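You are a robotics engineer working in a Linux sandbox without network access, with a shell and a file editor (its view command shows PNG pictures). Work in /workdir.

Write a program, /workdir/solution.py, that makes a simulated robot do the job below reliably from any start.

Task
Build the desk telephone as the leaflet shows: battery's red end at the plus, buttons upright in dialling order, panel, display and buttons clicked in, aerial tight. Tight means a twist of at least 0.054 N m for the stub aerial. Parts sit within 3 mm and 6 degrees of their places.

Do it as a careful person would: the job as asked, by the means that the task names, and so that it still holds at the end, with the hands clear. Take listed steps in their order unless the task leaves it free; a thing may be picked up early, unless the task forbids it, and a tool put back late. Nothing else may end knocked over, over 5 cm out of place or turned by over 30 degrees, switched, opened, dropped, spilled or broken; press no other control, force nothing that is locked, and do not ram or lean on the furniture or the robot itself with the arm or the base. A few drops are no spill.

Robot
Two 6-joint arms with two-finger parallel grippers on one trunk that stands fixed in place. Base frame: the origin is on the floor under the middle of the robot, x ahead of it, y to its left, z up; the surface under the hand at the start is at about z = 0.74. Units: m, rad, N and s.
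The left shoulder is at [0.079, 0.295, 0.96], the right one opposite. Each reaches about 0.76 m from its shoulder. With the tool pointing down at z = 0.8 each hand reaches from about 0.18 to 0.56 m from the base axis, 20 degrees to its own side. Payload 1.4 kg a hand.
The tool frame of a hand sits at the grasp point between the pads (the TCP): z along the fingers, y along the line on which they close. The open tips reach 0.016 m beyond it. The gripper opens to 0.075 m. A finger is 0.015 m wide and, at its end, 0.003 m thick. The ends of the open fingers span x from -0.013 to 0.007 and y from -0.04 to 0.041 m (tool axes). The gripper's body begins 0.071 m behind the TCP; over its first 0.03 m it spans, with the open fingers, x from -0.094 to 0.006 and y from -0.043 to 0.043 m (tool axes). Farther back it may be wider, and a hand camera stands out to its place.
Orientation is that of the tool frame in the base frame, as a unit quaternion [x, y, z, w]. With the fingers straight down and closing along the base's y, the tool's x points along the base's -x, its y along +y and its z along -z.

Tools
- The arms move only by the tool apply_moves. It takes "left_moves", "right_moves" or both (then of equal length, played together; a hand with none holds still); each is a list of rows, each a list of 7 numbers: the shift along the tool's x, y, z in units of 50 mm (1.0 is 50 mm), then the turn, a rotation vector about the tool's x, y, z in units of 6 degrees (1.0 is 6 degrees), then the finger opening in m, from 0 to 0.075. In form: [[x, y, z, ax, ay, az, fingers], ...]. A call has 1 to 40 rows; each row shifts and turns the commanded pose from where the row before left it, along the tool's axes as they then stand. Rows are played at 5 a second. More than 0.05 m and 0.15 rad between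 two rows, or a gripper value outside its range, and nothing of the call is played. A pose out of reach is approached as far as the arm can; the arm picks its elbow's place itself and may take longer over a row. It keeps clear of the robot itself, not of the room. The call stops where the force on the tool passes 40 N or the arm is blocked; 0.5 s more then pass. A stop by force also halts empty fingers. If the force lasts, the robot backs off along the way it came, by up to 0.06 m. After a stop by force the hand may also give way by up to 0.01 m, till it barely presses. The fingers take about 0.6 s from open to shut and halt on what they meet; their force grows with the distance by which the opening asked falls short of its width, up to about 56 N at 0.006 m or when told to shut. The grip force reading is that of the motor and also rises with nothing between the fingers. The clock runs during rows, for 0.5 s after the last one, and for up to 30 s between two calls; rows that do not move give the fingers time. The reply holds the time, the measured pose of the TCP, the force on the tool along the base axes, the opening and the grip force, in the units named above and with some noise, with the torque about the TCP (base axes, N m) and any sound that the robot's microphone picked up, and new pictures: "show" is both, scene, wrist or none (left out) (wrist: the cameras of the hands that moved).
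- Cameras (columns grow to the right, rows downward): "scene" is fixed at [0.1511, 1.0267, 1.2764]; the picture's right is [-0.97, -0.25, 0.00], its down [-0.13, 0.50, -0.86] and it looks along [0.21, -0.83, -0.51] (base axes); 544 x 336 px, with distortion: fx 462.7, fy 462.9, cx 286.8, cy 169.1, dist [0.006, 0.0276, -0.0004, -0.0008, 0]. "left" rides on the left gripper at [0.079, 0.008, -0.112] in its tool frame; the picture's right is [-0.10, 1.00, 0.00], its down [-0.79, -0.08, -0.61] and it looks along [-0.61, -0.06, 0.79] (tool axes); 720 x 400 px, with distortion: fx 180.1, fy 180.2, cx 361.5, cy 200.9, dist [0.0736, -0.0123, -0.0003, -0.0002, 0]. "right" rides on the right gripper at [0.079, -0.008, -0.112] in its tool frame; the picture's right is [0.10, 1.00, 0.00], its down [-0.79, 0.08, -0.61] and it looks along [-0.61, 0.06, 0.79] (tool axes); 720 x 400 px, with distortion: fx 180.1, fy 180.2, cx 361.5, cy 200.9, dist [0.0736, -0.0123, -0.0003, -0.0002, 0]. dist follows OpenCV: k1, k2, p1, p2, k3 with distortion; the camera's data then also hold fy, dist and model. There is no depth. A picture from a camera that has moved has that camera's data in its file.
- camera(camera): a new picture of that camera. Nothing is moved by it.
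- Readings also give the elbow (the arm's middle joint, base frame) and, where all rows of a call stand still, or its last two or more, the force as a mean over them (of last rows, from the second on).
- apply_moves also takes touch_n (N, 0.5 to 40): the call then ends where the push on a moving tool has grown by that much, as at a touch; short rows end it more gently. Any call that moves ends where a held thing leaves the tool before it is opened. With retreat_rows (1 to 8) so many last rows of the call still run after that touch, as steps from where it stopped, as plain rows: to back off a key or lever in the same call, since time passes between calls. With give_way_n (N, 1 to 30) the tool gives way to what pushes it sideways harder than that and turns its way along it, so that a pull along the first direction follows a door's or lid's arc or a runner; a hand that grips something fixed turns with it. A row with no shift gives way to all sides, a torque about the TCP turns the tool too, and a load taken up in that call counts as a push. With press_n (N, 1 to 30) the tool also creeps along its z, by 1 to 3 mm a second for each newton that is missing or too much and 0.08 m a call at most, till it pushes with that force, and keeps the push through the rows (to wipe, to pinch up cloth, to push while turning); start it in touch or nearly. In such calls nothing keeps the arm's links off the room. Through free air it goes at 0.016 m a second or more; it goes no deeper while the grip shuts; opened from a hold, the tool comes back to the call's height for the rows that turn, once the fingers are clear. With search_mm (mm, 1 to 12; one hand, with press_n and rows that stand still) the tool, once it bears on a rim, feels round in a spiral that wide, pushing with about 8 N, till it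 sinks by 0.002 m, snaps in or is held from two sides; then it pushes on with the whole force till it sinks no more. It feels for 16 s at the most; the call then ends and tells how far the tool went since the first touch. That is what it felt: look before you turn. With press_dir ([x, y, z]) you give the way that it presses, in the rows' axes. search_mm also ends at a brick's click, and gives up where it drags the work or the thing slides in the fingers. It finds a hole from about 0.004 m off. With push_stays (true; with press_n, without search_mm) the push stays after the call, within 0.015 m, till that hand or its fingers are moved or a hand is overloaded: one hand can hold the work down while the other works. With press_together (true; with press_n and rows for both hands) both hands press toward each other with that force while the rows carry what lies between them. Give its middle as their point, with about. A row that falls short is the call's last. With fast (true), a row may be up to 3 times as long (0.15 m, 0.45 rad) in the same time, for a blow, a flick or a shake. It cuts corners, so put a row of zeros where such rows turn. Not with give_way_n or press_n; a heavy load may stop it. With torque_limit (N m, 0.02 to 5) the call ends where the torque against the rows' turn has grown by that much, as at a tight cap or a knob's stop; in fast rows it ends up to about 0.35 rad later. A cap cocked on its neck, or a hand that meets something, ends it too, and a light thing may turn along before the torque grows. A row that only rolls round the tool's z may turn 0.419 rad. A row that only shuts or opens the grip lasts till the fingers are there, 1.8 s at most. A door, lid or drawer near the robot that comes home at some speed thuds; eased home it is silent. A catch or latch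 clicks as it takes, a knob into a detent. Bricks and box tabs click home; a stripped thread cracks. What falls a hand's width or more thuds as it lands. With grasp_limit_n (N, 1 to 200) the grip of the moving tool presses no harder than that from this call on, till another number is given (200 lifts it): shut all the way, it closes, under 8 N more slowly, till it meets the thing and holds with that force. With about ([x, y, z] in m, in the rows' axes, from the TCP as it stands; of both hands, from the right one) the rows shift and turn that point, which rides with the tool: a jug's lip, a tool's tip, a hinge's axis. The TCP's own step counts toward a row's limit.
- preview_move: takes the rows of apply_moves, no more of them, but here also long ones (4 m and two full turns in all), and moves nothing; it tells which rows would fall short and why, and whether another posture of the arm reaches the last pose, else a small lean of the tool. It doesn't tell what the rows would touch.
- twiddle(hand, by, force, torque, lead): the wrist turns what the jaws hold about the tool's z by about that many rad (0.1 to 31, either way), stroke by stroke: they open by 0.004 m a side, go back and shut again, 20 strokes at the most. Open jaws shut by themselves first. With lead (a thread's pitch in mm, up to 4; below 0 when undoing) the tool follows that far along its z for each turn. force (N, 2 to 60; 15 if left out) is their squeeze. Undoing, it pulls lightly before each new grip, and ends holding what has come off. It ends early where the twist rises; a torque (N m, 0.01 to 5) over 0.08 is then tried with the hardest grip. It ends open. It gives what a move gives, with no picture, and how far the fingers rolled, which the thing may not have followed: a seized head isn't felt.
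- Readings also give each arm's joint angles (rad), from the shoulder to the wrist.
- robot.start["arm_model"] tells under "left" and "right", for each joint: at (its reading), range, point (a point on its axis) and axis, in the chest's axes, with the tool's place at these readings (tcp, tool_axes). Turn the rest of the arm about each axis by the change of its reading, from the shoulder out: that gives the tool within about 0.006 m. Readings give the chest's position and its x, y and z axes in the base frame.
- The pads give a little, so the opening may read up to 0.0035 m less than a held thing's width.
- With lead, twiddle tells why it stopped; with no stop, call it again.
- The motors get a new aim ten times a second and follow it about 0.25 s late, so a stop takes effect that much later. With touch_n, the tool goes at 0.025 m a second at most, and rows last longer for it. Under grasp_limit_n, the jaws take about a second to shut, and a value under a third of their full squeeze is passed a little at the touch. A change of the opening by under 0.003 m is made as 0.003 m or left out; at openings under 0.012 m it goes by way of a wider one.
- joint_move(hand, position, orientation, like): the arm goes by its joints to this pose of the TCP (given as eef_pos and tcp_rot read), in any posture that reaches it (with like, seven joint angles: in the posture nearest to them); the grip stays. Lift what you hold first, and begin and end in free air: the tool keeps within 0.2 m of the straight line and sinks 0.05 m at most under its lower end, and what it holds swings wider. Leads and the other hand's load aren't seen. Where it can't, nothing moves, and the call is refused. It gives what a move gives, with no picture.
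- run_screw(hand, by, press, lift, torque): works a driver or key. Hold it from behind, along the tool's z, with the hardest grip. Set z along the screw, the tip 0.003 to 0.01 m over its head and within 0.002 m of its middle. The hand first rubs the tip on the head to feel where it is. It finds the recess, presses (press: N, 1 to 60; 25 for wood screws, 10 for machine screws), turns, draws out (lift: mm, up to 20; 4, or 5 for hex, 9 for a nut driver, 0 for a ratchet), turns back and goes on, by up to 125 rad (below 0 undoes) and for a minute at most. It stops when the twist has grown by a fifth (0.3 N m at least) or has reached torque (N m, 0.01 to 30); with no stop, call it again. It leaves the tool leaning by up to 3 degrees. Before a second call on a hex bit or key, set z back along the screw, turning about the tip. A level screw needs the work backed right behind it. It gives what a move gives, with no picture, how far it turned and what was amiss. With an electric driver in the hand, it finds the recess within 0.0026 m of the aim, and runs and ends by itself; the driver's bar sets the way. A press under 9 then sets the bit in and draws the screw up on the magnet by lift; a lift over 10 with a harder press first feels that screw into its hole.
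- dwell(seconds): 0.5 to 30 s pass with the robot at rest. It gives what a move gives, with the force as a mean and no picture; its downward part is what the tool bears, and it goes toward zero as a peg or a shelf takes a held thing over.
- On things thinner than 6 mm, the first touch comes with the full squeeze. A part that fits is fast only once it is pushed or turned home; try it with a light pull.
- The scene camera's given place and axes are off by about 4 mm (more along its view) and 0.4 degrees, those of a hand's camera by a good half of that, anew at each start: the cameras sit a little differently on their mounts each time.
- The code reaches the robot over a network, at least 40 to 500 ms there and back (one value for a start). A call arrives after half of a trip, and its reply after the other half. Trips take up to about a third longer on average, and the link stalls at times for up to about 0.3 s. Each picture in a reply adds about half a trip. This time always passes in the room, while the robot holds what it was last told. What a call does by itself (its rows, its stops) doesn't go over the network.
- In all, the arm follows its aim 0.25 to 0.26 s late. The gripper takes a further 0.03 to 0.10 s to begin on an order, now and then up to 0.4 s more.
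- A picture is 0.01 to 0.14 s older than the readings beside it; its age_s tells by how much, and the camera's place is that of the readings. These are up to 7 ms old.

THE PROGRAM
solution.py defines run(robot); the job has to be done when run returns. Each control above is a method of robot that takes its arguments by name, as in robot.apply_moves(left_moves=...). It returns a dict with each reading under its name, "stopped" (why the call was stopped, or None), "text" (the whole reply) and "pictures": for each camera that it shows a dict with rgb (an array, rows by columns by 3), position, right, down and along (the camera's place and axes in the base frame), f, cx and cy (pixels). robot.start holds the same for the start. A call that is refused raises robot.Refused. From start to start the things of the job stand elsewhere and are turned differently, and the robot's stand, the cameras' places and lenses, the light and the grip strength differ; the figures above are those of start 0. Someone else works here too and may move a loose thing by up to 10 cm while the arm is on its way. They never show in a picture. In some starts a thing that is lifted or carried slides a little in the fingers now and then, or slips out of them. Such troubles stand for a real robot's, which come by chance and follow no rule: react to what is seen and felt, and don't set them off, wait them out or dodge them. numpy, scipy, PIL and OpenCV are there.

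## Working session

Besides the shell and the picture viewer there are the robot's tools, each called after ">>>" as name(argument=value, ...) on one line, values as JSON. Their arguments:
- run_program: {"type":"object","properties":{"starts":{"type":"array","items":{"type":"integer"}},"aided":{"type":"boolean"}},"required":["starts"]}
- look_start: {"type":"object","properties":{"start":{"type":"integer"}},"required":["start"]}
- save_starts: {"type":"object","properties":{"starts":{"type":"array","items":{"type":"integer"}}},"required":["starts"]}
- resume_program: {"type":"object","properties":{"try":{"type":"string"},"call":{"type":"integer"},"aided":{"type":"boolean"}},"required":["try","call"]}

Start 0 reads:
t: 0.0
left_eef_pos: [0.3281, 0.2231, 0.9981]
left_tcp_rot: [0.004, 1.0, 0.002, 0.004]
left_force: [-0.9, 0.2, 0.2]
left_wrist_torque: [0.04, 0.01, -0.01]
left_width: 0.075
left_grip_force: 0.1
left_joint angles: [0.246, 0.183, 0.0, 1.552, 1.4, 1.576, 0.237]
left_elbow: [0.1262, 0.2832, 1.2199]
right_eef_pos: [0.2656, -0.0661, 1.0086]
right_tcp_rot: [-0.005, 1.0, 0.003, 0.003]
right_force: [-0.8, -0.4, 0.5]
right_wrist_torque: [-0.04, -0.03, 0.01]
right_width: 0.075
right_grip_force: 0.1
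right_joint angles: [0.754, 0.272, 0.0, 1.4, 1.463, 1.571, 0.744]
right_elbow: [0.126, -0.238, 1.2141]
chest position: [-0.0001, 0.0, 0.9601]
chest axes: [[1.0, 0.0, 0.0], [0.0, 1.0, 0.0], [0.0, 0.0, 1.0]]
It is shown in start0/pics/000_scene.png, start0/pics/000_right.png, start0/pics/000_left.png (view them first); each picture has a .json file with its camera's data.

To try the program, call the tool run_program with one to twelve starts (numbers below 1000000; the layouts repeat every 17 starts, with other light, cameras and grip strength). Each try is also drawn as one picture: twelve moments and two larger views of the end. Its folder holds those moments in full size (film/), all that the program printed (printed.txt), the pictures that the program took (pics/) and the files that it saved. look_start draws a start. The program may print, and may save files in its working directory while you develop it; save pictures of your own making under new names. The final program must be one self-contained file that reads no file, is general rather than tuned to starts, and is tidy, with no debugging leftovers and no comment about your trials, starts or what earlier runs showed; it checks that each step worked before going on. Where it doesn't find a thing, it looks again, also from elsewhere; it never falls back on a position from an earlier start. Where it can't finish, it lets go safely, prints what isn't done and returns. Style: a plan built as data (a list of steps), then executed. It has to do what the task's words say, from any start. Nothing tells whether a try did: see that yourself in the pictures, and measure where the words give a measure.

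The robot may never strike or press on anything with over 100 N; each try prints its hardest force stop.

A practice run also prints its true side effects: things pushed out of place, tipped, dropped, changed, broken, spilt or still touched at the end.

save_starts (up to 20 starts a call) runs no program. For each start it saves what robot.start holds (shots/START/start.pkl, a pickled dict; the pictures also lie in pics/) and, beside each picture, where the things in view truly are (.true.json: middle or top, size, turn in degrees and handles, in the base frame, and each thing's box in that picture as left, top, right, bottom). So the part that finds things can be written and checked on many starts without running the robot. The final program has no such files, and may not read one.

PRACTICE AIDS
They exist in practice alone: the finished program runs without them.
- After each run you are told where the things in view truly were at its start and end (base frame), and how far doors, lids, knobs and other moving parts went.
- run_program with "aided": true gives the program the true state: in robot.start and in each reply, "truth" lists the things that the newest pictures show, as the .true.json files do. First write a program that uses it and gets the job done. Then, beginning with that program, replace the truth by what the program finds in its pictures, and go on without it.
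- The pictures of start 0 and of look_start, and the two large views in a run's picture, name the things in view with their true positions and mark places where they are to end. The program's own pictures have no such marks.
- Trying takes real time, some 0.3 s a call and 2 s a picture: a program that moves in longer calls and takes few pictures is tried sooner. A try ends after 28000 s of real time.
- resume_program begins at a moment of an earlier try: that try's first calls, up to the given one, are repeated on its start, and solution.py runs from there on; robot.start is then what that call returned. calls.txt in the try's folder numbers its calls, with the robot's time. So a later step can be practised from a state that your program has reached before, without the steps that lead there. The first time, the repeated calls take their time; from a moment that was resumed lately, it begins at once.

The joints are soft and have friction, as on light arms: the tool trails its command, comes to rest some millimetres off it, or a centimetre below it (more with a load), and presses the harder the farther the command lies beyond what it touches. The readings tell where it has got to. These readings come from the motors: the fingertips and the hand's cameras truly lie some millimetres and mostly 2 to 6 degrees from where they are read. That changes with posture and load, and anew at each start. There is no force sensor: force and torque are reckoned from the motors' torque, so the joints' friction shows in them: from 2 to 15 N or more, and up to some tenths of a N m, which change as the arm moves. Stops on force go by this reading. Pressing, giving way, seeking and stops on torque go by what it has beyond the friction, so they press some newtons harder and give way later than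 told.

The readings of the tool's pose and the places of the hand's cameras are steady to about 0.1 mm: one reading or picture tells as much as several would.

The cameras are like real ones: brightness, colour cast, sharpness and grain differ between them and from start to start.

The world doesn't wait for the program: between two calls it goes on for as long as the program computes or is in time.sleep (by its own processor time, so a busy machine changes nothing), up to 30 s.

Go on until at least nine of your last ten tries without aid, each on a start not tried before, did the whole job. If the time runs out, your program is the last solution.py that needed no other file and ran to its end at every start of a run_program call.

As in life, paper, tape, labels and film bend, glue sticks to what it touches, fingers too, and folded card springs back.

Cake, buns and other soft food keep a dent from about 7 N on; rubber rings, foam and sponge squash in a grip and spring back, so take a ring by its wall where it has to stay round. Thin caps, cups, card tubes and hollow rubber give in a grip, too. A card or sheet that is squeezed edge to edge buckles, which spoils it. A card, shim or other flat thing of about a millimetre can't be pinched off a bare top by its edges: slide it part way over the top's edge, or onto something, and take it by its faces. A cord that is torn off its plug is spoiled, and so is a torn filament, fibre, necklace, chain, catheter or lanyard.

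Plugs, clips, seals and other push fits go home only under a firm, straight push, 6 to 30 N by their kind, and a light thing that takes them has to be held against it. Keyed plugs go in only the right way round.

```bash
cd /workdir; ls -laR . | head -50; cat start0/pics/*.json; nproc; free -g; python3 -c "import cv2, scipy, numpy; print(cv2.__version__, scipy.__version__, numpy.__version__)"; pip list 2>/dev/null | head -80
```

```text
.:
total 16
drwxr-xr-x  4 agent agent 4096 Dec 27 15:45 .
drwxr-xr-x 22 root  root  4096 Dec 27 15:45 ..
drwxr-xr-x  2 agent agent 4096 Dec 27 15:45 pics
drwxr-xr-x  3 agent agent 4096 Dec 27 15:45 start0

./pics:
total 8
drwxr-xr-x 2 agent agent 4096 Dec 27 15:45 .
drwxr-xr-x 4 agent agent 4096 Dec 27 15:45 ..

./start0:
total 12
drwxr-xr-x 3 agent agent 4096 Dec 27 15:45 .
drwxr-xr-x 4 agent agent 4096 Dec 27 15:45 ..
drwxr-xr-x 2 agent agent 4096 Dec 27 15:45 pics

./start0/pics:
total 1144
drwxr-xr-x 2 agent agent   4096 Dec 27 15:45 .
drwxr-xr-x 3 agent agent   4096 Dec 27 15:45 ..
-rw-r--r-- 1 agent agent    277 Jan  1  1970 000_left.json
-rw-r--r-- 1 agent agent 413564 Jan  1  1970 000_left.png
-rw-r--r-- 1 agent agent    279 Jan  1  1970 000_right.json
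-rw-r--r-- 1 agent agent 420012 Jan  1  1970 000_right.png
-rw-r--r-- 1 agent agent    277 Jan  1  1970 000_scene.json
-rw-r--r-- 1 agent agent 312651 Jan  1  1970 000_scene.png
{"position": [0.247, 0.2308, 1.1099], "right": [0.1078, 0.9942, 0.0039], "down": [0.781, -0.0871, 0.6184], "along": [0.6151, -0.0636, -0.7858], "f": 180.1, "cx": 361.5, "cy": 200.9, "fy": 180.2, "dist": [0.0736, -0.0123, -0.0003, -0.0002, 0], "model": "radial", "age_s": 0.117}{"position": [0.1854, -0.0739, 1.1198], "right": [-0.1051, 0.9944, 0.0031], "down": [0.7837, 0.0809, 0.6159], "along": [0.6122, 0.0672, -0.7878], "f": 180.1, "cx": 361.5, "cy": 200.9, "fy": 180.2, "dist": [0.0736, -0.0123, -0.0003, -0.0002, 0], "model": "radial", "age_s": 0.132}{"position": [0.1511, 1.0267, 1.2764], "right": [-0.9694, -0.2454, 0.0], "down": [-0.1263, 0.4988, -0.8575], "along": [0.2104, -0.8313, -0.5145], "f": 462.7, "cx": 286.8, "cy": 169.1, "fy": 462.9, "dist": [0.006, 0.0276, -0.0004, -0.0008, 0], "model": "radial", "age_s": 0.113}2
               total        used        free      shared  buff/cache   available
Mem:               3           0           3           0           0           3
Swap:              0           0           0
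4.12.0 1.16.1 2.3.5
```

View /workdir/start0/pics/000_scene.png

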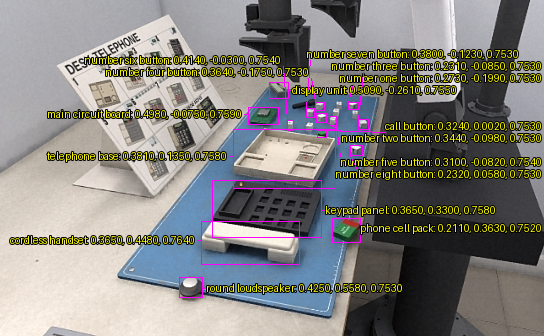

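View /workdir/start0/pics/000_right.png

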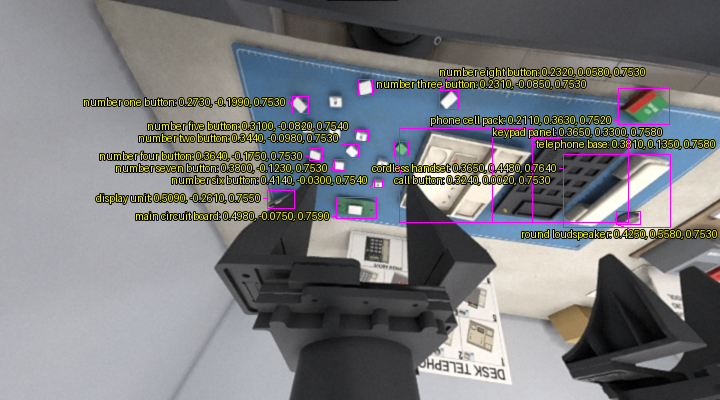

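View /workdir/start0/pics/000_left.png

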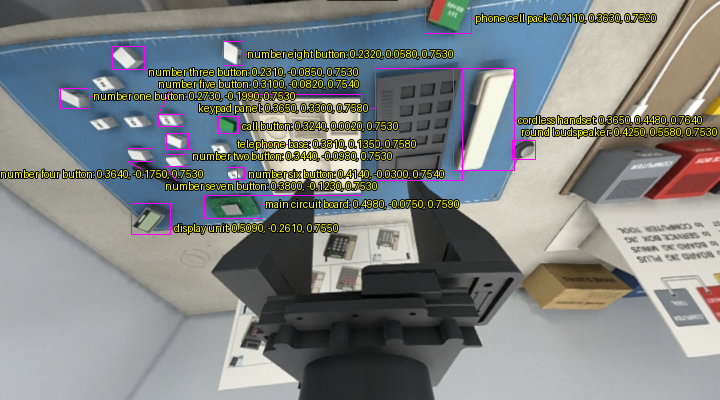

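>>> save_starts(starts=[0,1,2,3,4,5,6,7,8,9,10,11,12,13,14,15,16])

```text
shots/0: start.pkl, pics/000_scene.true.json, pics/000_right.true.json, pics/000_left.true.json
shots/1: start.pkl, pics/000_scene.true.json, pics/000_right.true.json, pics/000_left.true.json
shots/2: start.pkl, pics/000_scene.true.json, pics/000_right.true.json, pics/000_left.true.json
shots/3: start.pkl, pics/000_scene.true.json, pics/000_right.true.json, pics/000_left.true.json
shots/4: start.pkl, pics/000_scene.true.json, pics/000_right.true.json, pics/000_left.true.json
shots/5: start.pkl, pics/000_scene.true.json, pics/000_right.true.json, pics/000_left.true.json
shots/6: start.pkl, pics/000_scene.true.json, pics/000_right.true.json, pics/000_left.true.json
shots/7: start.pkl, pics/000_scene.true.json, pics/000_right.true.json, pics/000_left.true.json
shots/8: start.pkl, pics/000_scene.true.json, pics/000_right.true.json, pics/000_left.true.json
shots/9: start.pkl, pics/000_scene.true.json, pics/000_right.true.json, pics/000_left.true.json
shots/10: start.pkl, pics/000_scene.true.json, pics/000_right.true.json, pics/000_left.true.json
shots/11: start.pkl, pics/000_scene.true.json, pics/000_right.true.json, pics/000_left.true.json
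shots/12: start.pkl, pics/000_scene.true.json, pics/000_right.true.json, pics/000_left.true.json
shots/13: start.pkl, pics/000_scene.true.json, pics/000_right.true.json, pics/000_left.true.json
shots/14: start.pkl, pics/000_scene.true.json, pics/000_right.true.json, pics/000_left.true.json
shots/15: start.pkl, pics/000_scene.true.json, pics/000_right.true.json, pics/000_left.true.json
shots/16: start.pkl, pics/000_scene.true.json, pics/000_right.true.json, pics/000_left.true.json
```

>>> look_start(start=1)

```text
t: 0.0
left_eef_pos: [0.3099, 0.1286, 0.9671]
left_tcp_rot: [0.005, 1.0, 0.0, 0.004]
left_force: [-1.5, 0.3, -0.1]
left_wrist_torque: [-0.01, 0.01, 0.0]
left_width: 0.0751
left_grip_force: 0.0
left_joint angles: [0.531, 0.255, 0.0, 1.587, 1.293, 1.574, 0.52]
left_elbow: [0.135, 0.256, 1.2152]
right_eef_pos: [0.3189, -0.0997, 0.9674]
right_tcp_rot: [-0.004, 1.0, 0.005, 0.001]
right_force: [-1.2, 0.3, -0.8]
right_wrist_torque: [0.0, 0.0, 0.02]
right_width: 0.0751
right_grip_force: 0.1
right_joint angles: [0.581, 0.346, 0.0, 1.468, 1.321, 1.564, 0.574]
right_elbow: [0.1509, -0.2401, 1.2079]
chest position: [-0.0001, -0.0, 0.9601]
chest axes: [[1.0, 0.0, 0.0], [0.0, 1.0, 0.0], [0.0, 0.0, 1.0]]
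pictures: runs/002_start1/pics/000_scene.png, runs/002_start1/pics/000_right.png, runs/002_start1/pics/000_left.png
```

```bash
cd /workdir; ls -R shots/0; cat shots/0/pics/000_scene.true.json; echo; python3 -c "
import pickle
d=pickle.load(open('shots/0/start.pkl','rb'))
for k,v in d.items():
    if k=='pictures':
        for c,p in v.items(): print(c,{a:(b if a!='rgb' else b.shape) for a,b in p.items()})
    else: print(k,':',v)
"
```

```text
shots/0:
pics
start.pkl

shots/0/pics:
000_left.json
000_left.png
000_left.true.json
000_right.json
000_right.png
000_right.true.json
000_scene.json
000_scene.png
000_scene.true.json
{"time_s": 0.0, "things": [{"name": "telephone base", "centre": [0.381, 0.135, 0.758], "size": [0.19, 0.18, 0.024], "yaw": -94.0, "tilt": 0, "foot_top_z": [0.746, 0.77], "box": [233, 129, 335, 188]}, {"name": "phone cell pack", "centre": [0.211, 0.363, 0.752], "size": [0.046, 0.032, 0.012], "yaw": -109.0, "tilt": 0, "foot_top_z": [0.746, 0.758], "box": [332, 218, 360, 242]}, {"name": "round loudspeaker", "centre": [0.425, 0.558, 0.753], "size": [0.036, 0.036, 0.014], "yaw": -55.0, "tilt": 0, "foot_top_z": [0.746, 0.761], "box": [179, 277, 202, 297]}, {"name": "main circuit board", "centre": [0.498, -0.075, 0.759], "size": [0.1, 0.056, 0.011], "yaw": -90.0, "tilt": 0, "foot_top_z": [0.754, 0.765], "box": [248, 107, 278, 124]}, {"name": "cordless handset", "centre": [0.365, 0.448, 0.764], "size": [0.044, 0.162, 0.036], "yaw": -90.0, "tilt": 0, "foot_top_z": [0.746, 0.782], "box": [201, 221, 299, 264]}, {"name": "keypad panel", "centre": [0.365, 0.33, 0.758], "size": [0.132, 0.18, 0.024], "yaw": -90.0, "tilt": 0, "foot_top_z": [0.746, 0.77], "box": [212, 180, 321, 237]}, {"name": "display unit", "centre": [0.509, -0.261, 0.755], "size": [0.08, 0.032, 0.018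], "yaw": -55.0, "tilt": 0, "foot_top_z": [0.746, 0.764], "box": [269, 82, 288, 98]}, {"name": "number one button", "centre": [0.273, -0.199, 0.753], "size": [0.02, 0.014, 0.017], "yaw": -132.0, "tilt": 90, "foot_top_z": [0.746, 0.76], "box": [348, 102, 358, 109]}, {"name": "number two button", "centre": [0.344, -0.098, 0.753], "size": [0.02, 0.014, 0.017], "yaw": 53.0, "tilt": 90, "foot_top_z": [0.746, 0.76], "box": [316, 113, 326, 122]}, {"name": "number three button", "centre": [0.231, -0.085, 0.753], "size": [0.02, 0.014, 0.017], "yaw": -68.0, "tilt": 90, "foot_top_z": [0.746, 0.76], "box": [358, 119, 368, 129]}, {"name": "number four button", "centre": [0.364, -0.175, 0.753], "size": [0.02, 0.014, 0.017], "yaw": 78.0, "tilt": 90, "foot_top_z": [0.746, 0.76], "box": [315, 102, 324, 110]}, {"name": "number five button", "centre": [0.31, -0.082, 0.754], "size": [0.02, 0.014, 0.017], "yaw": -97.0, "tilt": 0, "foot_top_z": [0.746, 0.763], "box": [329, 116, 336, 125]}, {"name": "number six button", "centre": [0.414, -0.03, 0.754], "size": [0.02, 0.014, 0.017], "yaw": -82.0, "tilt": 0, "foot_top_z": [0.746, 0.763], "box": [287, 120, 293, 130]}, {"name": "call button", "centre": [0.324, 0.002, 0.753], "size": [0.02, 0.014, 0.017], "yaw": 57.0, "tilt": 90, "foot_top_z": [0.746, 0.76], "box": [317, 130, 326, 137]}, {"name": "number seven button", "centre": [0.38, -0.123, 0.753], "size": [0.02, 0.014, 0.017], "yaw": 91.0, "tilt": 90, "foot_top_z": [0.746, 0.76], "box": [306, 108, 314, 117]}, {"name": "number eight button", "centre": [0.232, 0.058, 0.753], "size": [0.02, 0.014, 0.017], "yaw": 148.0, "tilt": 90, "foot_top_z": [0.746, 0.76], "box": [350, 145, 362, 155]}]}
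stopped : None
text : t: 0.0
left_eef_pos: [0.3281, 0.2231, 0.9981]
left_tcp_rot: [0.004, 1.0, 0.002, 0.004]
left_force: [-0.9, 0.2, 0.2]
left_wrist_torque: [0.04, 0.01, -0.01]
left_width: 0.075
left_grip_force: 0.1
left_joint angles: [0.246, 0.183, 0.0, 1.552, 1.4, 1.576, 0.237]
left_elbow: [0.1262, 0.2832, 1.2199]
right_eef_pos: [0.2656, -0.0661, 1.0086]
right_tcp_rot: [-0.005, 1.0, 0.003, 0.003]
right_force: [-0.8, -0.4, 0.5]
right_wrist_torque: [-0.04, -0.03, 0.01]
right_width: 0.075
right_grip_force: 0.1
right_joint angles: [0.754, 0.272, 0.0, 1.4, 1.463, 1.571, 0.744]
right_elbow: [0.126, -0.238, 1.2141]
chest position: [-0.0001, 0.0, 0.9601]
chest axes: [[1.0, 0.0, 0.0], [0.0, 1.0, 0.0], [0.0, 0.0, 1.0]]
t : 0.0
left_eef_pos : [0.3281, 0.2231, 0.9981]
left_tcp_rot : [0.004, 1.0, 0.002, 0.004]
left_force : [-0.9, 0.2, 0.2]
left_wrist_torque : [0.04, 0.01, -0.01]
left_width : 0.075
left_grip_force : 0.1
left_joint angles : [0.246, 0.183, 0.0, 1.552, 1.4, 1.576, 0.237]
left_elbow : [0.1262, 0.2832, 1.2199]
right_eef_pos : [0.2656, -0.0661, 1.0086]
right_tcp_rot : [-0.005, 1.0, 0.003, 0.003]
right_force : [-0.8, -0.4, 0.5]
right_wrist_torque : [-0.04, -0.03, 0.01]
right_width : 0.075
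right_grip_force : 0.1
right_joint angles : [0.754, 0.272, 0.0, 1.4, 1.463, 1.571, 0.744]
right_elbow : [0.126, -0.238, 1.2141]
chest position : [-0.0001, 0.0, 0.9601]
chest axes : [[1.0, 0.0, 0.0], [0.0, 1.0, 0.0], [0.0, 0.0, 1.0]]
scene {'position': array([0.1511, 1.0267, 1.2764]), 'right': array([-0.9694, -0.2454,  0.    ]), 'down': array([-0.1263,  0.4988, -0.8575]), 'along': array([ 0.2104, -0.8313, -0.5145]), 'f': 462.7, 'cx': 286.8, 'cy': 169.1, 'fy': 462.9, 'dist': array([ 0.006 ,  0.0276, -0.0004, -0.0008,  0.    ]), 'model': 'radial', 'age_s': 0.113, 'rgb': (336, 544, 3)}
right {'position': array([ 0.1854, -0.0739,  1.1198]), 'right': array([-0.1051,  0.9944,  0.0031]), 'down': array([0.7837, 0.0809, 0.6159]), 'along': array([ 0.6122,  0.0672, -0.7878]), 'f': 180.1, 'cx': 361.5, 'cy': 200.9, 'fy': 180.2, 'dist': array([ 0.0736, -0.0123, -0.0003, -0.0002,  0.    ]), 'model': 'radial', 'age_s': 0.132, 'rgb': (400, 720, 3)}
left {'position': array([0.247 , 0.2308, 1.1099]), 'right': array([0.1078, 0.9942, 0.0039]), 'down': array([ 0.781 , -0.0871,  0.6184]), 'along': array([ 0.6151, -0.0636, -0.7858]), 'f': 180.1, 'cx': 361.5, 'cy': 200.9, 'fy': 180.2, 'dist': array([ 0.0736, -0.0123, -0.0003, -0.0002,  0.    ]), 'model': 'radial', 'age_s': 0.117, 'rgb': (400, 720, 3)}
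arm_model : {'left': {'at': [0.24539, 0.18343, 0.0, 1.55125, 1.3994, 1.57638, 0.23719], 'range': [[-2.58309, 3.01942], [-1.53589, 2.05949], [0.0, 0.0], [0.03491, 3.05433], [-1.53589, 1.53589], [0.03491, 3.10669], [-2.05949, 2.05949]], 'point': [[0.06, 0.3, -0.0409], [0.0794, 0.2951, 0.0], [0.0794, 0.2951, 0.0], [0.1261, 0.2834, 0.2596], [0.3701, 0.2223, 0.2788], [0.4089, 0.2126, 0.2051], [0.3709, 0.2223, 0.1695]], 'axis': [[0.0, 0.0, -1.0], [0.243, 0.97, 0.0], [0.0, 0.0, 0.0], [0.243, 0.97, 0.0], [0.243, 0.97, 0.0], [0.97, -0.243, 0.0076], [-0.0088, -0.0036, 1.0]], 'slides': [False, False, False, False, False, False, False], 'tcp': [0.3281, 0.2232, 0.0381], 'tool_axes': [[-0.9999, 0.0083, -0.0087], [0.0083, 1.0, 0.0037], [0.0088, 0.0036, -1.0]]}, 'right': {'at': [0.75346, 0.27262, 0.0, 1.3994, 1.46311, 1.5708, 0.74386], 'range': [[-2.58309, 3.01942], [-1.53589, 2.05949], [0.0, 0.0], [0.03491, 3.05433], [-1.53589, 1.53589], [0.03491, 3.10669], [-2.05949, 2.05949]], 'point': [[0.06, -0.3, -0.0409], [0.0746, -0.2863, 0.0], [0.0746, -0.2863, 0.0], [0.1264, -0.2377, 0.2543], [0.3086, -0.0667, 0.2892], [0.3378, -0.0394, 0.2154], [0.3091, -0.0663, 0.1799]], 'axis': [[0.0, 0.0, 1.0], [-0.6842, 0.7293, 0.0], [0.0, 0.0, 0.0], [-0.6842, 0.7293, 0.0], [-0.6842, 0.7293, 0.0], [-0.7293, -0.6842, -0.0065], [0.0047, 0.0045, -1.0]], 'slides': [False, False, False, False, False, False, False], 'tcp': [0.2657, -0.0661, 0.0487], 'tool_axes': [[-0.9999, -0.0097, -0.0047], [-0.0097, 0.9999, 0.0044], [0.0047, 0.0045, -1.0]]}}
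```

View /workdir/runs/002_start1/pics/000_scene.png

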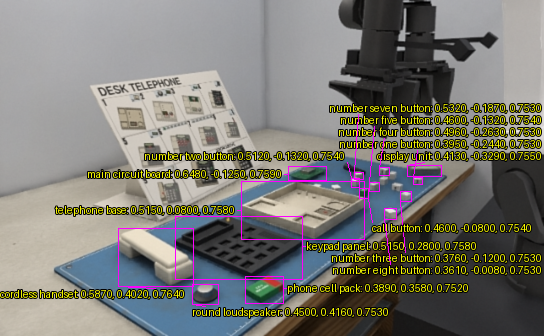

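```bash
cd /workdir; cat > tools_truth.py <<'E'
import json,sys
def load(s):
    T={}
    for c in ['scene','left','right']:
        d=json.load(open(f'/workdir/shots/{s}/pics/000_{c}.true.json'))
        for t in d['things']: T.setdefault(t['name'],t)
        for k in d:
            if k not in('things','time_s'): print('extra',k,d[k])
    return T
if __name__=='__main__':
    for s in range(17):
        T=load(s)
        print('---',s, json.load(open(f'/workdir/shots/{s}/pics/000_scene.json'))['position'])
        for n,t in T.items():
            ex={k:v for k,v in t.items() if k not in('name','centre','size','yaw','tilt','foot_top_z','box')}
            if s<3 or 'button' not in n: print(f"{n:22s}",t['centre'],t['size'],t['yaw'],t['tilt'],t['foot_top_z'],ex if ex else '')
E
python3 tools_truth.py
```

```text
--- 0 [0.1511, 1.0267, 1.2764]
telephone base         [0.381, 0.135, 0.758] [0.19, 0.18, 0.024] -94.0 0 [0.746, 0.77] 
phone cell pack        [0.211, 0.363, 0.752] [0.046, 0.032, 0.012] -109.0 0 [0.746, 0.758] 
round loudspeaker      [0.425, 0.558, 0.753] [0.036, 0.036, 0.014] -55.0 0 [0.746, 0.761] 
main circuit board     [0.498, -0.075, 0.759] [0.1, 0.056, 0.011] -90.0 0 [0.754, 0.765] 
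cordless handset       [0.365, 0.448, 0.764] [0.044, 0.162, 0.036] -90.0 0 [0.746, 0.782] 
keypad panel           [0.365, 0.33, 0.758] [0.132, 0.18, 0.024] -90.0 0 [0.746, 0.77] 
display unit           [0.509, -0.261, 0.755] [0.08, 0.032, 0.018] -55.0 0 [0.746, 0.764] 
number one button      [0.273, -0.199, 0.753] [0.02, 0.014, 0.017] -132.0 90 [0.746, 0.76] 
number two button      [0.344, -0.098, 0.753] [0.02, 0.014, 0.017] 53.0 90 [0.746, 0.76] 
number three button    [0.231, -0.085, 0.753] [0.02, 0.014, 0.017] -68.0 90 [0.746, 0.76] 
number four button     [0.364, -0.175, 0.753] [0.02, 0.014, 0.017] 78.0 90 [0.746, 0.76] 
number five button     [0.31, -0.082, 0.754] [0.02, 0.014, 0.017] -97.0 0 [0.746, 0.763] 
number six button      [0.414, -0.03, 0.754] [0.02, 0.014, 0.017] -82.0 0 [0.746, 0.763] 
call button            [0.324, 0.002, 0.753] [0.02, 0.014, 0.017] 57.0 90 [0.746, 0.76] 
number seven button    [0.38, -0.123, 0.753] [0.02, 0.014, 0.017] 91.0 90 [0.746, 0.76] 
number eight button    [0.232, 0.058, 0.753] [0.02, 0.014, 0.017] 148.0 90 [0.746, 0.76] 
--- 1 [0.026, 0.7716, 1.1095]
telephone base         [0.515, 0.08, 0.758] [0.19, 0.18, 0.024] -90.0 0 [0.746, 0.77] 
phone cell pack        [0.389, 0.358, 0.752] [0.046, 0.032, 0.012] -96.0 0 [0.746, 0.758] 
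round loudspeaker      [0.45, 0.416, 0.753] [0.036, 0.036, 0.014] 118.0 0 [0.746, 0.76] 
main circuit board     [0.648, -0.125, 0.759] [0.1, 0.056, 0.011] -90.0 0 [0.754, 0.765] 
cordless handset       [0.587, 0.402, 0.764] [0.044, 0.162, 0.036] -96.0 0 [0.746, 0.782] 
keypad panel           [0.515, 0.28, 0.758] [0.132, 0.18, 0.024] -90.0 0 [0.746, 0.77] 
display unit           [0.413, -0.329, 0.755] [0.08, 0.032, 0.018] 43.0 0 [0.746, 0.764] 
number one button      [0.395, -0.244, 0.753] [0.02, 0.014, 0.017] -166.0 90 [0.746, 0.76] 
number two button      [0.512, -0.132, 0.754] [0.02, 0.014, 0.017] -86.0 0 [0.746, 0.763] 
number three button    [0.376, -0.12, 0.753] [0.02, 0.014, 0.017] 81.0 90 [0.746, 0.76] 
number four button     [0.496, -0.263, 0.753] [0.02, 0.014, 0.017] 172.0 90 [0.746, 0.76] 
number five button     [0.46, -0.132, 0.754] [0.02, 0.014, 0.017] -97.0 0 [0.746, 0.763] 
number six button      [0.565, -0.041, 0.753] [0.02, 0.014, 0.017] 99.0 90 [0.746, 0.76] 
call button            [0.46, -0.08, 0.754] [0.02, 0.014, 0.017] -87.0 0 [0.746, 0.763] 
number seven button    [0.532, -0.187, 0.753] [0.02, 0.014, 0.017] -42.0 90 [0.746, 0.76] 
number eight button    [0.361, -0.008, 0.753] [0.02, 0.014, 0.017] -34.0 90 [0.746, 0.76] 
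--- 2 [0.3624, 0.9125, 1.0926]
telephone base         [0.465, -0.02, 0.758] [0.19, 0.18, 0.024] -90.0 0 [0.746, 0.77] 
phone cell pack        [0.364, 0.308, 0.752] [0.046, 0.032, 0.012] -77.0 0 [0.746, 0.758] 
round loudspeaker      [0.325, 0.38, 0.753] [0.036, 0.036, 0.014] -3.0 0 [0.746, 0.76] 
main circuit board     [0.598, -0.225, 0.759] [0.1, 0.056, 0.011] -90.0 0 [0.754, 0.765] 
cordless handset       [0.505, 0.387, 0.764] [0.044, 0.162, 0.036] 72.0 0 [0.746, 0.782] 
keypad panel           [0.465, 0.18, 0.758] [0.132, 0.18, 0.024] -90.0 0 [0.746, 0.77] 
display unit           [0.445, -0.392, 0.755] [0.08, 0.032, 0.018] -179.0 0 [0.746, 0.764] 
number one button      [0.332, -0.33, 0.753] [0.02, 0.014, 0.017] 50.0 90 [0.746, 0.76] 
number two button      [0.478, -0.233, 0.753] [0.02, 0.014, 0.017] 171.0 90 [0.746, 0.76] 
number three button    [0.373, -0.252, 0.753] [0.02, 0.014, 0.017] 176.0 90 [0.746, 0.76] 
number four button     [0.448, -0.318, 0.753] [0.02, 0.014, 0.017] -178.0 90 [0.746, 0.76] 
number five button     [0.41, -0.232, 0.754] [0.02, 0.014, 0.017] -97.0 0 [0.746, 0.763] 
number six button      [0.5, -0.155, 0.753] [0.02, 0.014, 0.017] 7.0 90 [0.746, 0.76] 
call button            [0.393, -0.161, 0.753] [0.02, 0.014, 0.017] 106.0 90 [0.746, 0.76] 
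number seven button    [0.462, -0.284, 0.754] [0.02, 0.014, 0.017] -96.0 0 [0.746, 0.763] 
number eight button    [0.317, -0.157, 0.753] [0.02, 0.014, 0.017] 28.0 90 [0.746, 0.76] 
--- 3 [-0.0385, 0.7399, 1.4246]
telephone base         [0.507, 0.075, 0.758] [0.19, 0.18, 0.024] 158.0 0 [0.746, 0.77] 
phone cell pack        [0.521, 0.404, 0.752] [0.046, 0.032, 0.012] -23.0 0 [0.746, 0.758] 
round loudspeaker      [0.44, 0.477, 0.753] [0.036, 0.036, 0.014] -159.0 0 [0.746, 0.76] 
main circuit board     [0.648, -0.125, 0.759] [0.1, 0.056, 0.011] -90.0 0 [0.754, 0.765] 
cordless handset       [0.619, 0.472, 0.764] [0.044, 0.162, 0.036] -19.0 0 [0.746, 0.782] 
keypad panel           [0.515, 0.28, 0.758] [0.132, 0.18, 0.024] -90.0 0 [0.746, 0.77] 
display unit           [0.659, -0.239, 0.755] [0.08, 0.032, 0.018] -96.0 0 [0.746, 0.764] 
--- 4 [0.1771, 0.821, 1.1336]
telephone base         [0.465, -0.07, 0.758] [0.19, 0.18, 0.024] -90.0 0 [0.746, 0.77] 
phone cell pack        [0.324, 0.216, 0.752] [0.046, 0.032, 0.012] -137.0 0 [0.746, 0.758] 
round loudspeaker      [0.302, 0.042, 0.753] [0.036, 0.036, 0.014] -168.0 20 [0.739, 0.766] 
main circuit board     [0.598, -0.275, 0.759] [0.1, 0.056, 0.011] -90.0 0 [0.754, 0.765] 
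cordless handset       [0.513, 0.286, 0.764] [0.044, 0.162, 0.036] -50.0 0 [0.746, 0.782] 
keypad panel           [0.465, 0.13, 0.758] [0.132, 0.18, 0.024] -90.0 0 [0.746, 0.77] 
display unit           [0.624, -0.441, 0.755] [0.08, 0.032, 0.018] -72.0 0 [0.746, 0.764] 
--- 5 [0.0892, 0.9461, 1.0822]
telephone base         [0.49, 0.085, 0.758] [0.19, 0.18, 0.024] -2.0 0 [0.746, 0.77] 
phone cell pack        [0.379, 0.391, 0.752] [0.046, 0.032, 0.012] -25.0 0 [0.746, 0.758] 
round loudspeaker      [0.328, 0.477, 0.753] [0.036, 0.036, 0.014] -16.0 0 [0.746, 0.76] 
main circuit board     [0.545, -0.139, 0.759] [0.1, 0.056, 0.011] -90.0 0 [0.754, 0.765] 
cordless handset       [0.265, 0.356, 0.764] [0.044, 0.162, 0.036] -175.0 0 [0.746, 0.782] 
keypad panel           [0.411, 0.266, 0.758] [0.132, 0.18, 0.024] -90.0 0 [0.746, 0.77] 
display unit           [0.351, -0.322, 0.755] [0.08, 0.032, 0.018] -18.0 0 [0.746, 0.764] 
--- 6 [-0.0991, 0.924, 1.0833]
telephone base         [0.365, 0.08, 0.758] [0.19, 0.18, 0.024] -90.0 0 [0.746, 0.77] 
phone cell pack        [0.465, 0.479, 0.752] [0.046, 0.032, 0.012] 137.0 0 [0.746, 0.758] 
round loudspeaker      [0.211, 0.512, 0.753] [0.036, 0.036, 0.014] -23.0 20 [0.738, 0.767] 
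main circuit board     [0.498, -0.125, 0.759] [0.1, 0.056, 0.011] -90.0 0 [0.754, 0.765] 
cordless handset       [0.334, 0.402, 0.764] [0.044, 0.162, 0.036] 92.0 0 [0.746, 0.782] 
keypad panel           [0.365, 0.28, 0.758] [0.132, 0.18, 0.024] -90.0 0 [0.746, 0.77] 
display unit           [0.479, -0.312, 0.755] [0.08, 0.032, 0.018] 9.0 0 [0.746, 0.764] 
--- 7 [0.1809, -0.0278, 1.8599]
telephone base         [0.465, 0.03, 0.758] [0.19, 0.18, 0.024] -90.0 0 [0.746, 0.77] 
phone cell pack        [0.353, 0.434, 0.752] [0.046, 0.032, 0.012] 20.0 0 [0.746, 0.758] 
round loudspeaker      [0.321, 0.265, 0.753] [0.036, 0.036, 0.014] 138.0 0 [0.746, 0.76] 
main circuit board     [0.598, -0.175, 0.759] [0.1, 0.056, 0.011] -90.0 0 [0.754, 0.765] 
cordless handset       [0.585, 0.386, 0.764] [0.044, 0.162, 0.036] 40.0 0 [0.746, 0.782] 
keypad panel           [0.465, 0.23, 0.758] [0.132, 0.18, 0.024] -90.0 0 [0.746, 0.77] 
display unit           [0.384, -0.387, 0.755] [0.08, 0.032, 0.018] 102.0 0 [0.746, 0.764] 
--- 8 [0.1511, 0.0955, 1.7986]
telephone base         [0.44, -0.032, 0.758] [0.19, 0.18, 0.024] -176.0 0 [0.746, 0.77] 
phone cell pack        [0.395, 0.295, 0.752] [0.046, 0.032, 0.012] -51.0 0 [0.746, 0.758] 
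round loudspeaker      [0.495, 0.417, 0.751] [0.036, 0.036, 0.014] 0.0 15 [0.74, 0.763] 
main circuit board     [0.648, -0.225, 0.759] [0.1, 0.056, 0.011] -90.0 0 [0.754, 0.765] 
cordless handset       [0.515, 0.298, 0.764] [0.044, 0.162, 0.036] -90.0 0 [0.746, 0.782] 
keypad panel           [0.515, 0.18, 0.758] [0.132, 0.18, 0.024] -90.0 0 [0.746, 0.77] 
display unit           [0.625, -0.35, 0.755] [0.08, 0.032, 0.018] -75.0 0 [0.746, 0.764] 
--- 9 [0.0251, 0.9243, 1.0799]
telephone base         [0.402, 0.018, 0.758] [0.19, 0.18, 0.024] -174.0 0 [0.746, 0.77] 
phone cell pack        [0.42, 0.43, 0.752] [0.046, 0.032, 0.012] 89.0 0 [0.746, 0.758] 
round loudspeaker      [0.312, 0.471, 0.751] [0.036, 0.036, 0.014] -34.0 12 [0.738, 0.763] 
main circuit board     [0.598, -0.175, 0.759] [0.1, 0.056, 0.011] -90.0 0 [0.754, 0.765] 
cordless handset       [0.465, 0.348, 0.764] [0.044, 0.162, 0.036] -90.0 0 [0.746, 0.782] 
keypad panel           [0.465, 0.23, 0.758] [0.132, 0.18, 0.024] -90.0 0 [0.746, 0.77] 
display unit           [0.599, -0.399, 0.755] [0.08, 0.032, 0.018] 71.0 0 [0.746, 0.764] 
--- 10 [0.1747, 0.2778, 1.8476]
telephone base         [0.537, 0.127, 0.758] [0.19, 0.18, 0.024] -156.0 0 [0.746, 0.77] 
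phone cell pack        [0.344, 0.19, 0.752] [0.046, 0.032, 0.012] -85.0 0 [0.746, 0.758] 
round loudspeaker      [0.36, 0.52, 0.753] [0.036, 0.036, 0.014] 74.0 0 [0.746, 0.76] 
main circuit board     [0.598, -0.075, 0.759] [0.1, 0.056, 0.011] -90.0 0 [0.754, 0.765] 
cordless handset       [0.539, 0.538, 0.762] [0.044, 0.162, 0.036] 12.0 3 [0.74, 0.784] 
keypad panel           [0.465, 0.33, 0.758] [0.132, 0.18, 0.024] -90.0 0 [0.746, 0.77] 
display unit           [0.569, -0.279, 0.755] [0.08, 0.032, 0.018] -39.0 0 [0.746, 0.764] 
--- 11 [0.1787, 0.0957, 1.8362]
telephone base         [0.415, 0.03, 0.758] [0.19, 0.18, 0.024] -90.0 0 [0.746, 0.77] 
phone cell pack        [0.382, 0.407, 0.752] [0.046, 0.032, 0.012] -17.0 0 [0.746, 0.758] 
round loudspeaker      [0.275, 0.406, 0.753] [0.036, 0.036, 0.014] -179.0 0 [0.746, 0.76] 
main circuit board     [0.548, -0.175, 0.759] [0.1, 0.056, 0.011] -90.0 0 [0.754, 0.765] 
cordless handset       [0.509, 0.404, 0.764] [0.044, 0.162, 0.036] 8.0 0 [0.746, 0.782] 
keypad panel           [0.373, 0.236, 0.758] [0.132, 0.18, 0.024] -93.0 0 [0.746, 0.77] 
display unit           [0.519, -0.308, 0.755] [0.08, 0.032, 0.018] -144.0 0 [0.746, 0.764] 
--- 12 [0.3571, 0.1207, 1.8364]
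telephone base         [0.564, 0.09, 0.758] [0.19, 0.18, 0.024] -1.0 0 [0.746, 0.77] 
phone cell pack        [0.42, 0.219, 0.752] [0.046, 0.032, 0.012] 78.0 0 [0.746, 0.758] 
round loudspeaker      [0.422, 0.367, 0.753] [0.036, 0.036, 0.014] 11.0 0 [0.746, 0.76] 
main circuit board     [0.698, -0.138, 0.759] [0.1, 0.056, 0.011] -90.0 0 [0.754, 0.765] 
cordless handset       [0.657, 0.445, 0.764] [0.044, 0.162, 0.036] -154.0 0 [0.746, 0.782] 
keypad panel           [0.567, 0.267, 0.758] [0.132, 0.18, 0.024] -90.0 0 [0.746, 0.77] 
display unit           [0.528, -0.32, 0.755] [0.08, 0.032, 0.018] -96.0 0 [0.746, 0.764] 
--- 13 [0.0633, 0.1073, 1.8467]
telephone base         [0.381, 0.049, 0.758] [0.19, 0.18, 0.024] 90.0 0 [0.746, 0.77] 
phone cell pack        [0.349, 0.463, 0.751] [0.046, 0.032, 0.012] -146.0 13 [0.74, 0.763] 
round loudspeaker      [0.261, 0.201, 0.753] [0.036, 0.036, 0.014] 6.0 0 [0.746, 0.761] 
main circuit board     [0.548, -0.175, 0.759] [0.1, 0.056, 0.011] -90.0 0 [0.754, 0.765] 
cordless handset       [0.478, 0.464, 0.762] [0.044, 0.162, 0.036] 134.0 3 [0.74, 0.784] 
keypad panel           [0.415, 0.23, 0.758] [0.132, 0.18, 0.024] -90.0 0 [0.746, 0.77] 
display unit           [0.546, -0.364, 0.755] [0.08, 0.032, 0.018] -174.0 0 [0.746, 0.764] 
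--- 14 [0.1483, 0.0803, 1.7967]
telephone base         [0.415, -0.02, 0.758] [0.19, 0.18, 0.024] -90.0 0 [0.746, 0.77] 
phone cell pack        [0.262, 0.241, 0.752] [0.046, 0.032, 0.012] 52.0 0 [0.746, 0.758] 
round loudspeaker      [0.262, 0.149, 0.753] [0.036, 0.036, 0.014] 30.0 0 [0.746, 0.761] 
main circuit board     [0.548, -0.225, 0.759] [0.1, 0.056, 0.011] -90.0 0 [0.754, 0.765] 
cordless handset       [0.415, 0.298, 0.764] [0.044, 0.162, 0.036] -90.0 0 [0.746, 0.782] 
keypad panel           [0.415, 0.18, 0.758] [0.132, 0.18, 0.024] -90.0 0 [0.746, 0.77] 
display unit           [0.4, -0.428, 0.755] [0.08, 0.032, 0.018] 118.0 0 [0.746, 0.764] 
--- 15 [0.2706, 0.1709, 1.8526]
telephone base         [0.579, 0.117, 0.758] [0.19, 0.18, 0.024] 0.0 0 [0.746, 0.77] 
phone cell pack        [0.376, 0.539, 0.752] [0.046, 0.032, 0.012] -13.0 0 [0.746, 0.758] 
round loudspeaker      [0.391, 0.45, 0.753] [0.036, 0.036, 0.014] -89.0 0 [0.746, 0.76] 
main circuit board     [0.65, -0.077, 0.759] [0.1, 0.056, 0.011] -90.0 0 [0.754, 0.765] 
cordless handset       [0.516, 0.445, 0.764] [0.044, 0.162, 0.036] -90.0 0 [0.746, 0.782] 
keypad panel           [0.517, 0.327, 0.758] [0.132, 0.18, 0.024] -90.0 0 [0.746, 0.77] 
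display unit           [0.619, -0.264, 0.755] [0.08, 0.032, 0.018] 52.0 0 [0.746, 0.764] 
--- 16 [-0.0483, 0.7227, 1.2335]
telephone base         [0.577, -0.048, 0.758] [0.19, 0.18, 0.024] 94.0 0 [0.746, 0.77] 
phone cell pack        [0.563, 0.42, 0.75] [0.046, 0.032, 0.012] -3.0 14 [0.74, 0.759] 
round loudspeaker      [0.395, 0.308, 0.753] [0.036, 0.036, 0.014] -19.0 0 [0.746, 0.76] 
main circuit board     [0.648, -0.225, 0.759] [0.1, 0.056, 0.011] -90.0 0 [0.754, 0.765] 
cordless handset       [0.515, 0.298, 0.764] [0.044, 0.162, 0.036] -90.0 0 [0.746, 0.782] 
keypad panel           [0.515, 0.18, 0.758] [0.132, 0.18, 0.024] -90.0 0 [0.746, 0.77] 
display unit           [0.624, -0.439, 0.755] [0.08, 0.032, 0.018] 141.0 0 [0.746, 0.764] 
```

```bash
cd /workdir; python3 -c "
import cv2,numpy as np
ims=[cv2.imread(f'shots/{s}/pics/000_scene.png') for s in range(17)]
cv2.imwrite('/tmp/m1.png',np.vstack([np.hstack(ims[i:i+3]) for i in (0,3,6)]))
cv2.imwrite('/tmp/m2.png',np.vstack([np.hstack((ims+[ims[0]])[i:i+3]) for i in (9,12,15)]))
"
```

```text
(no output)
```

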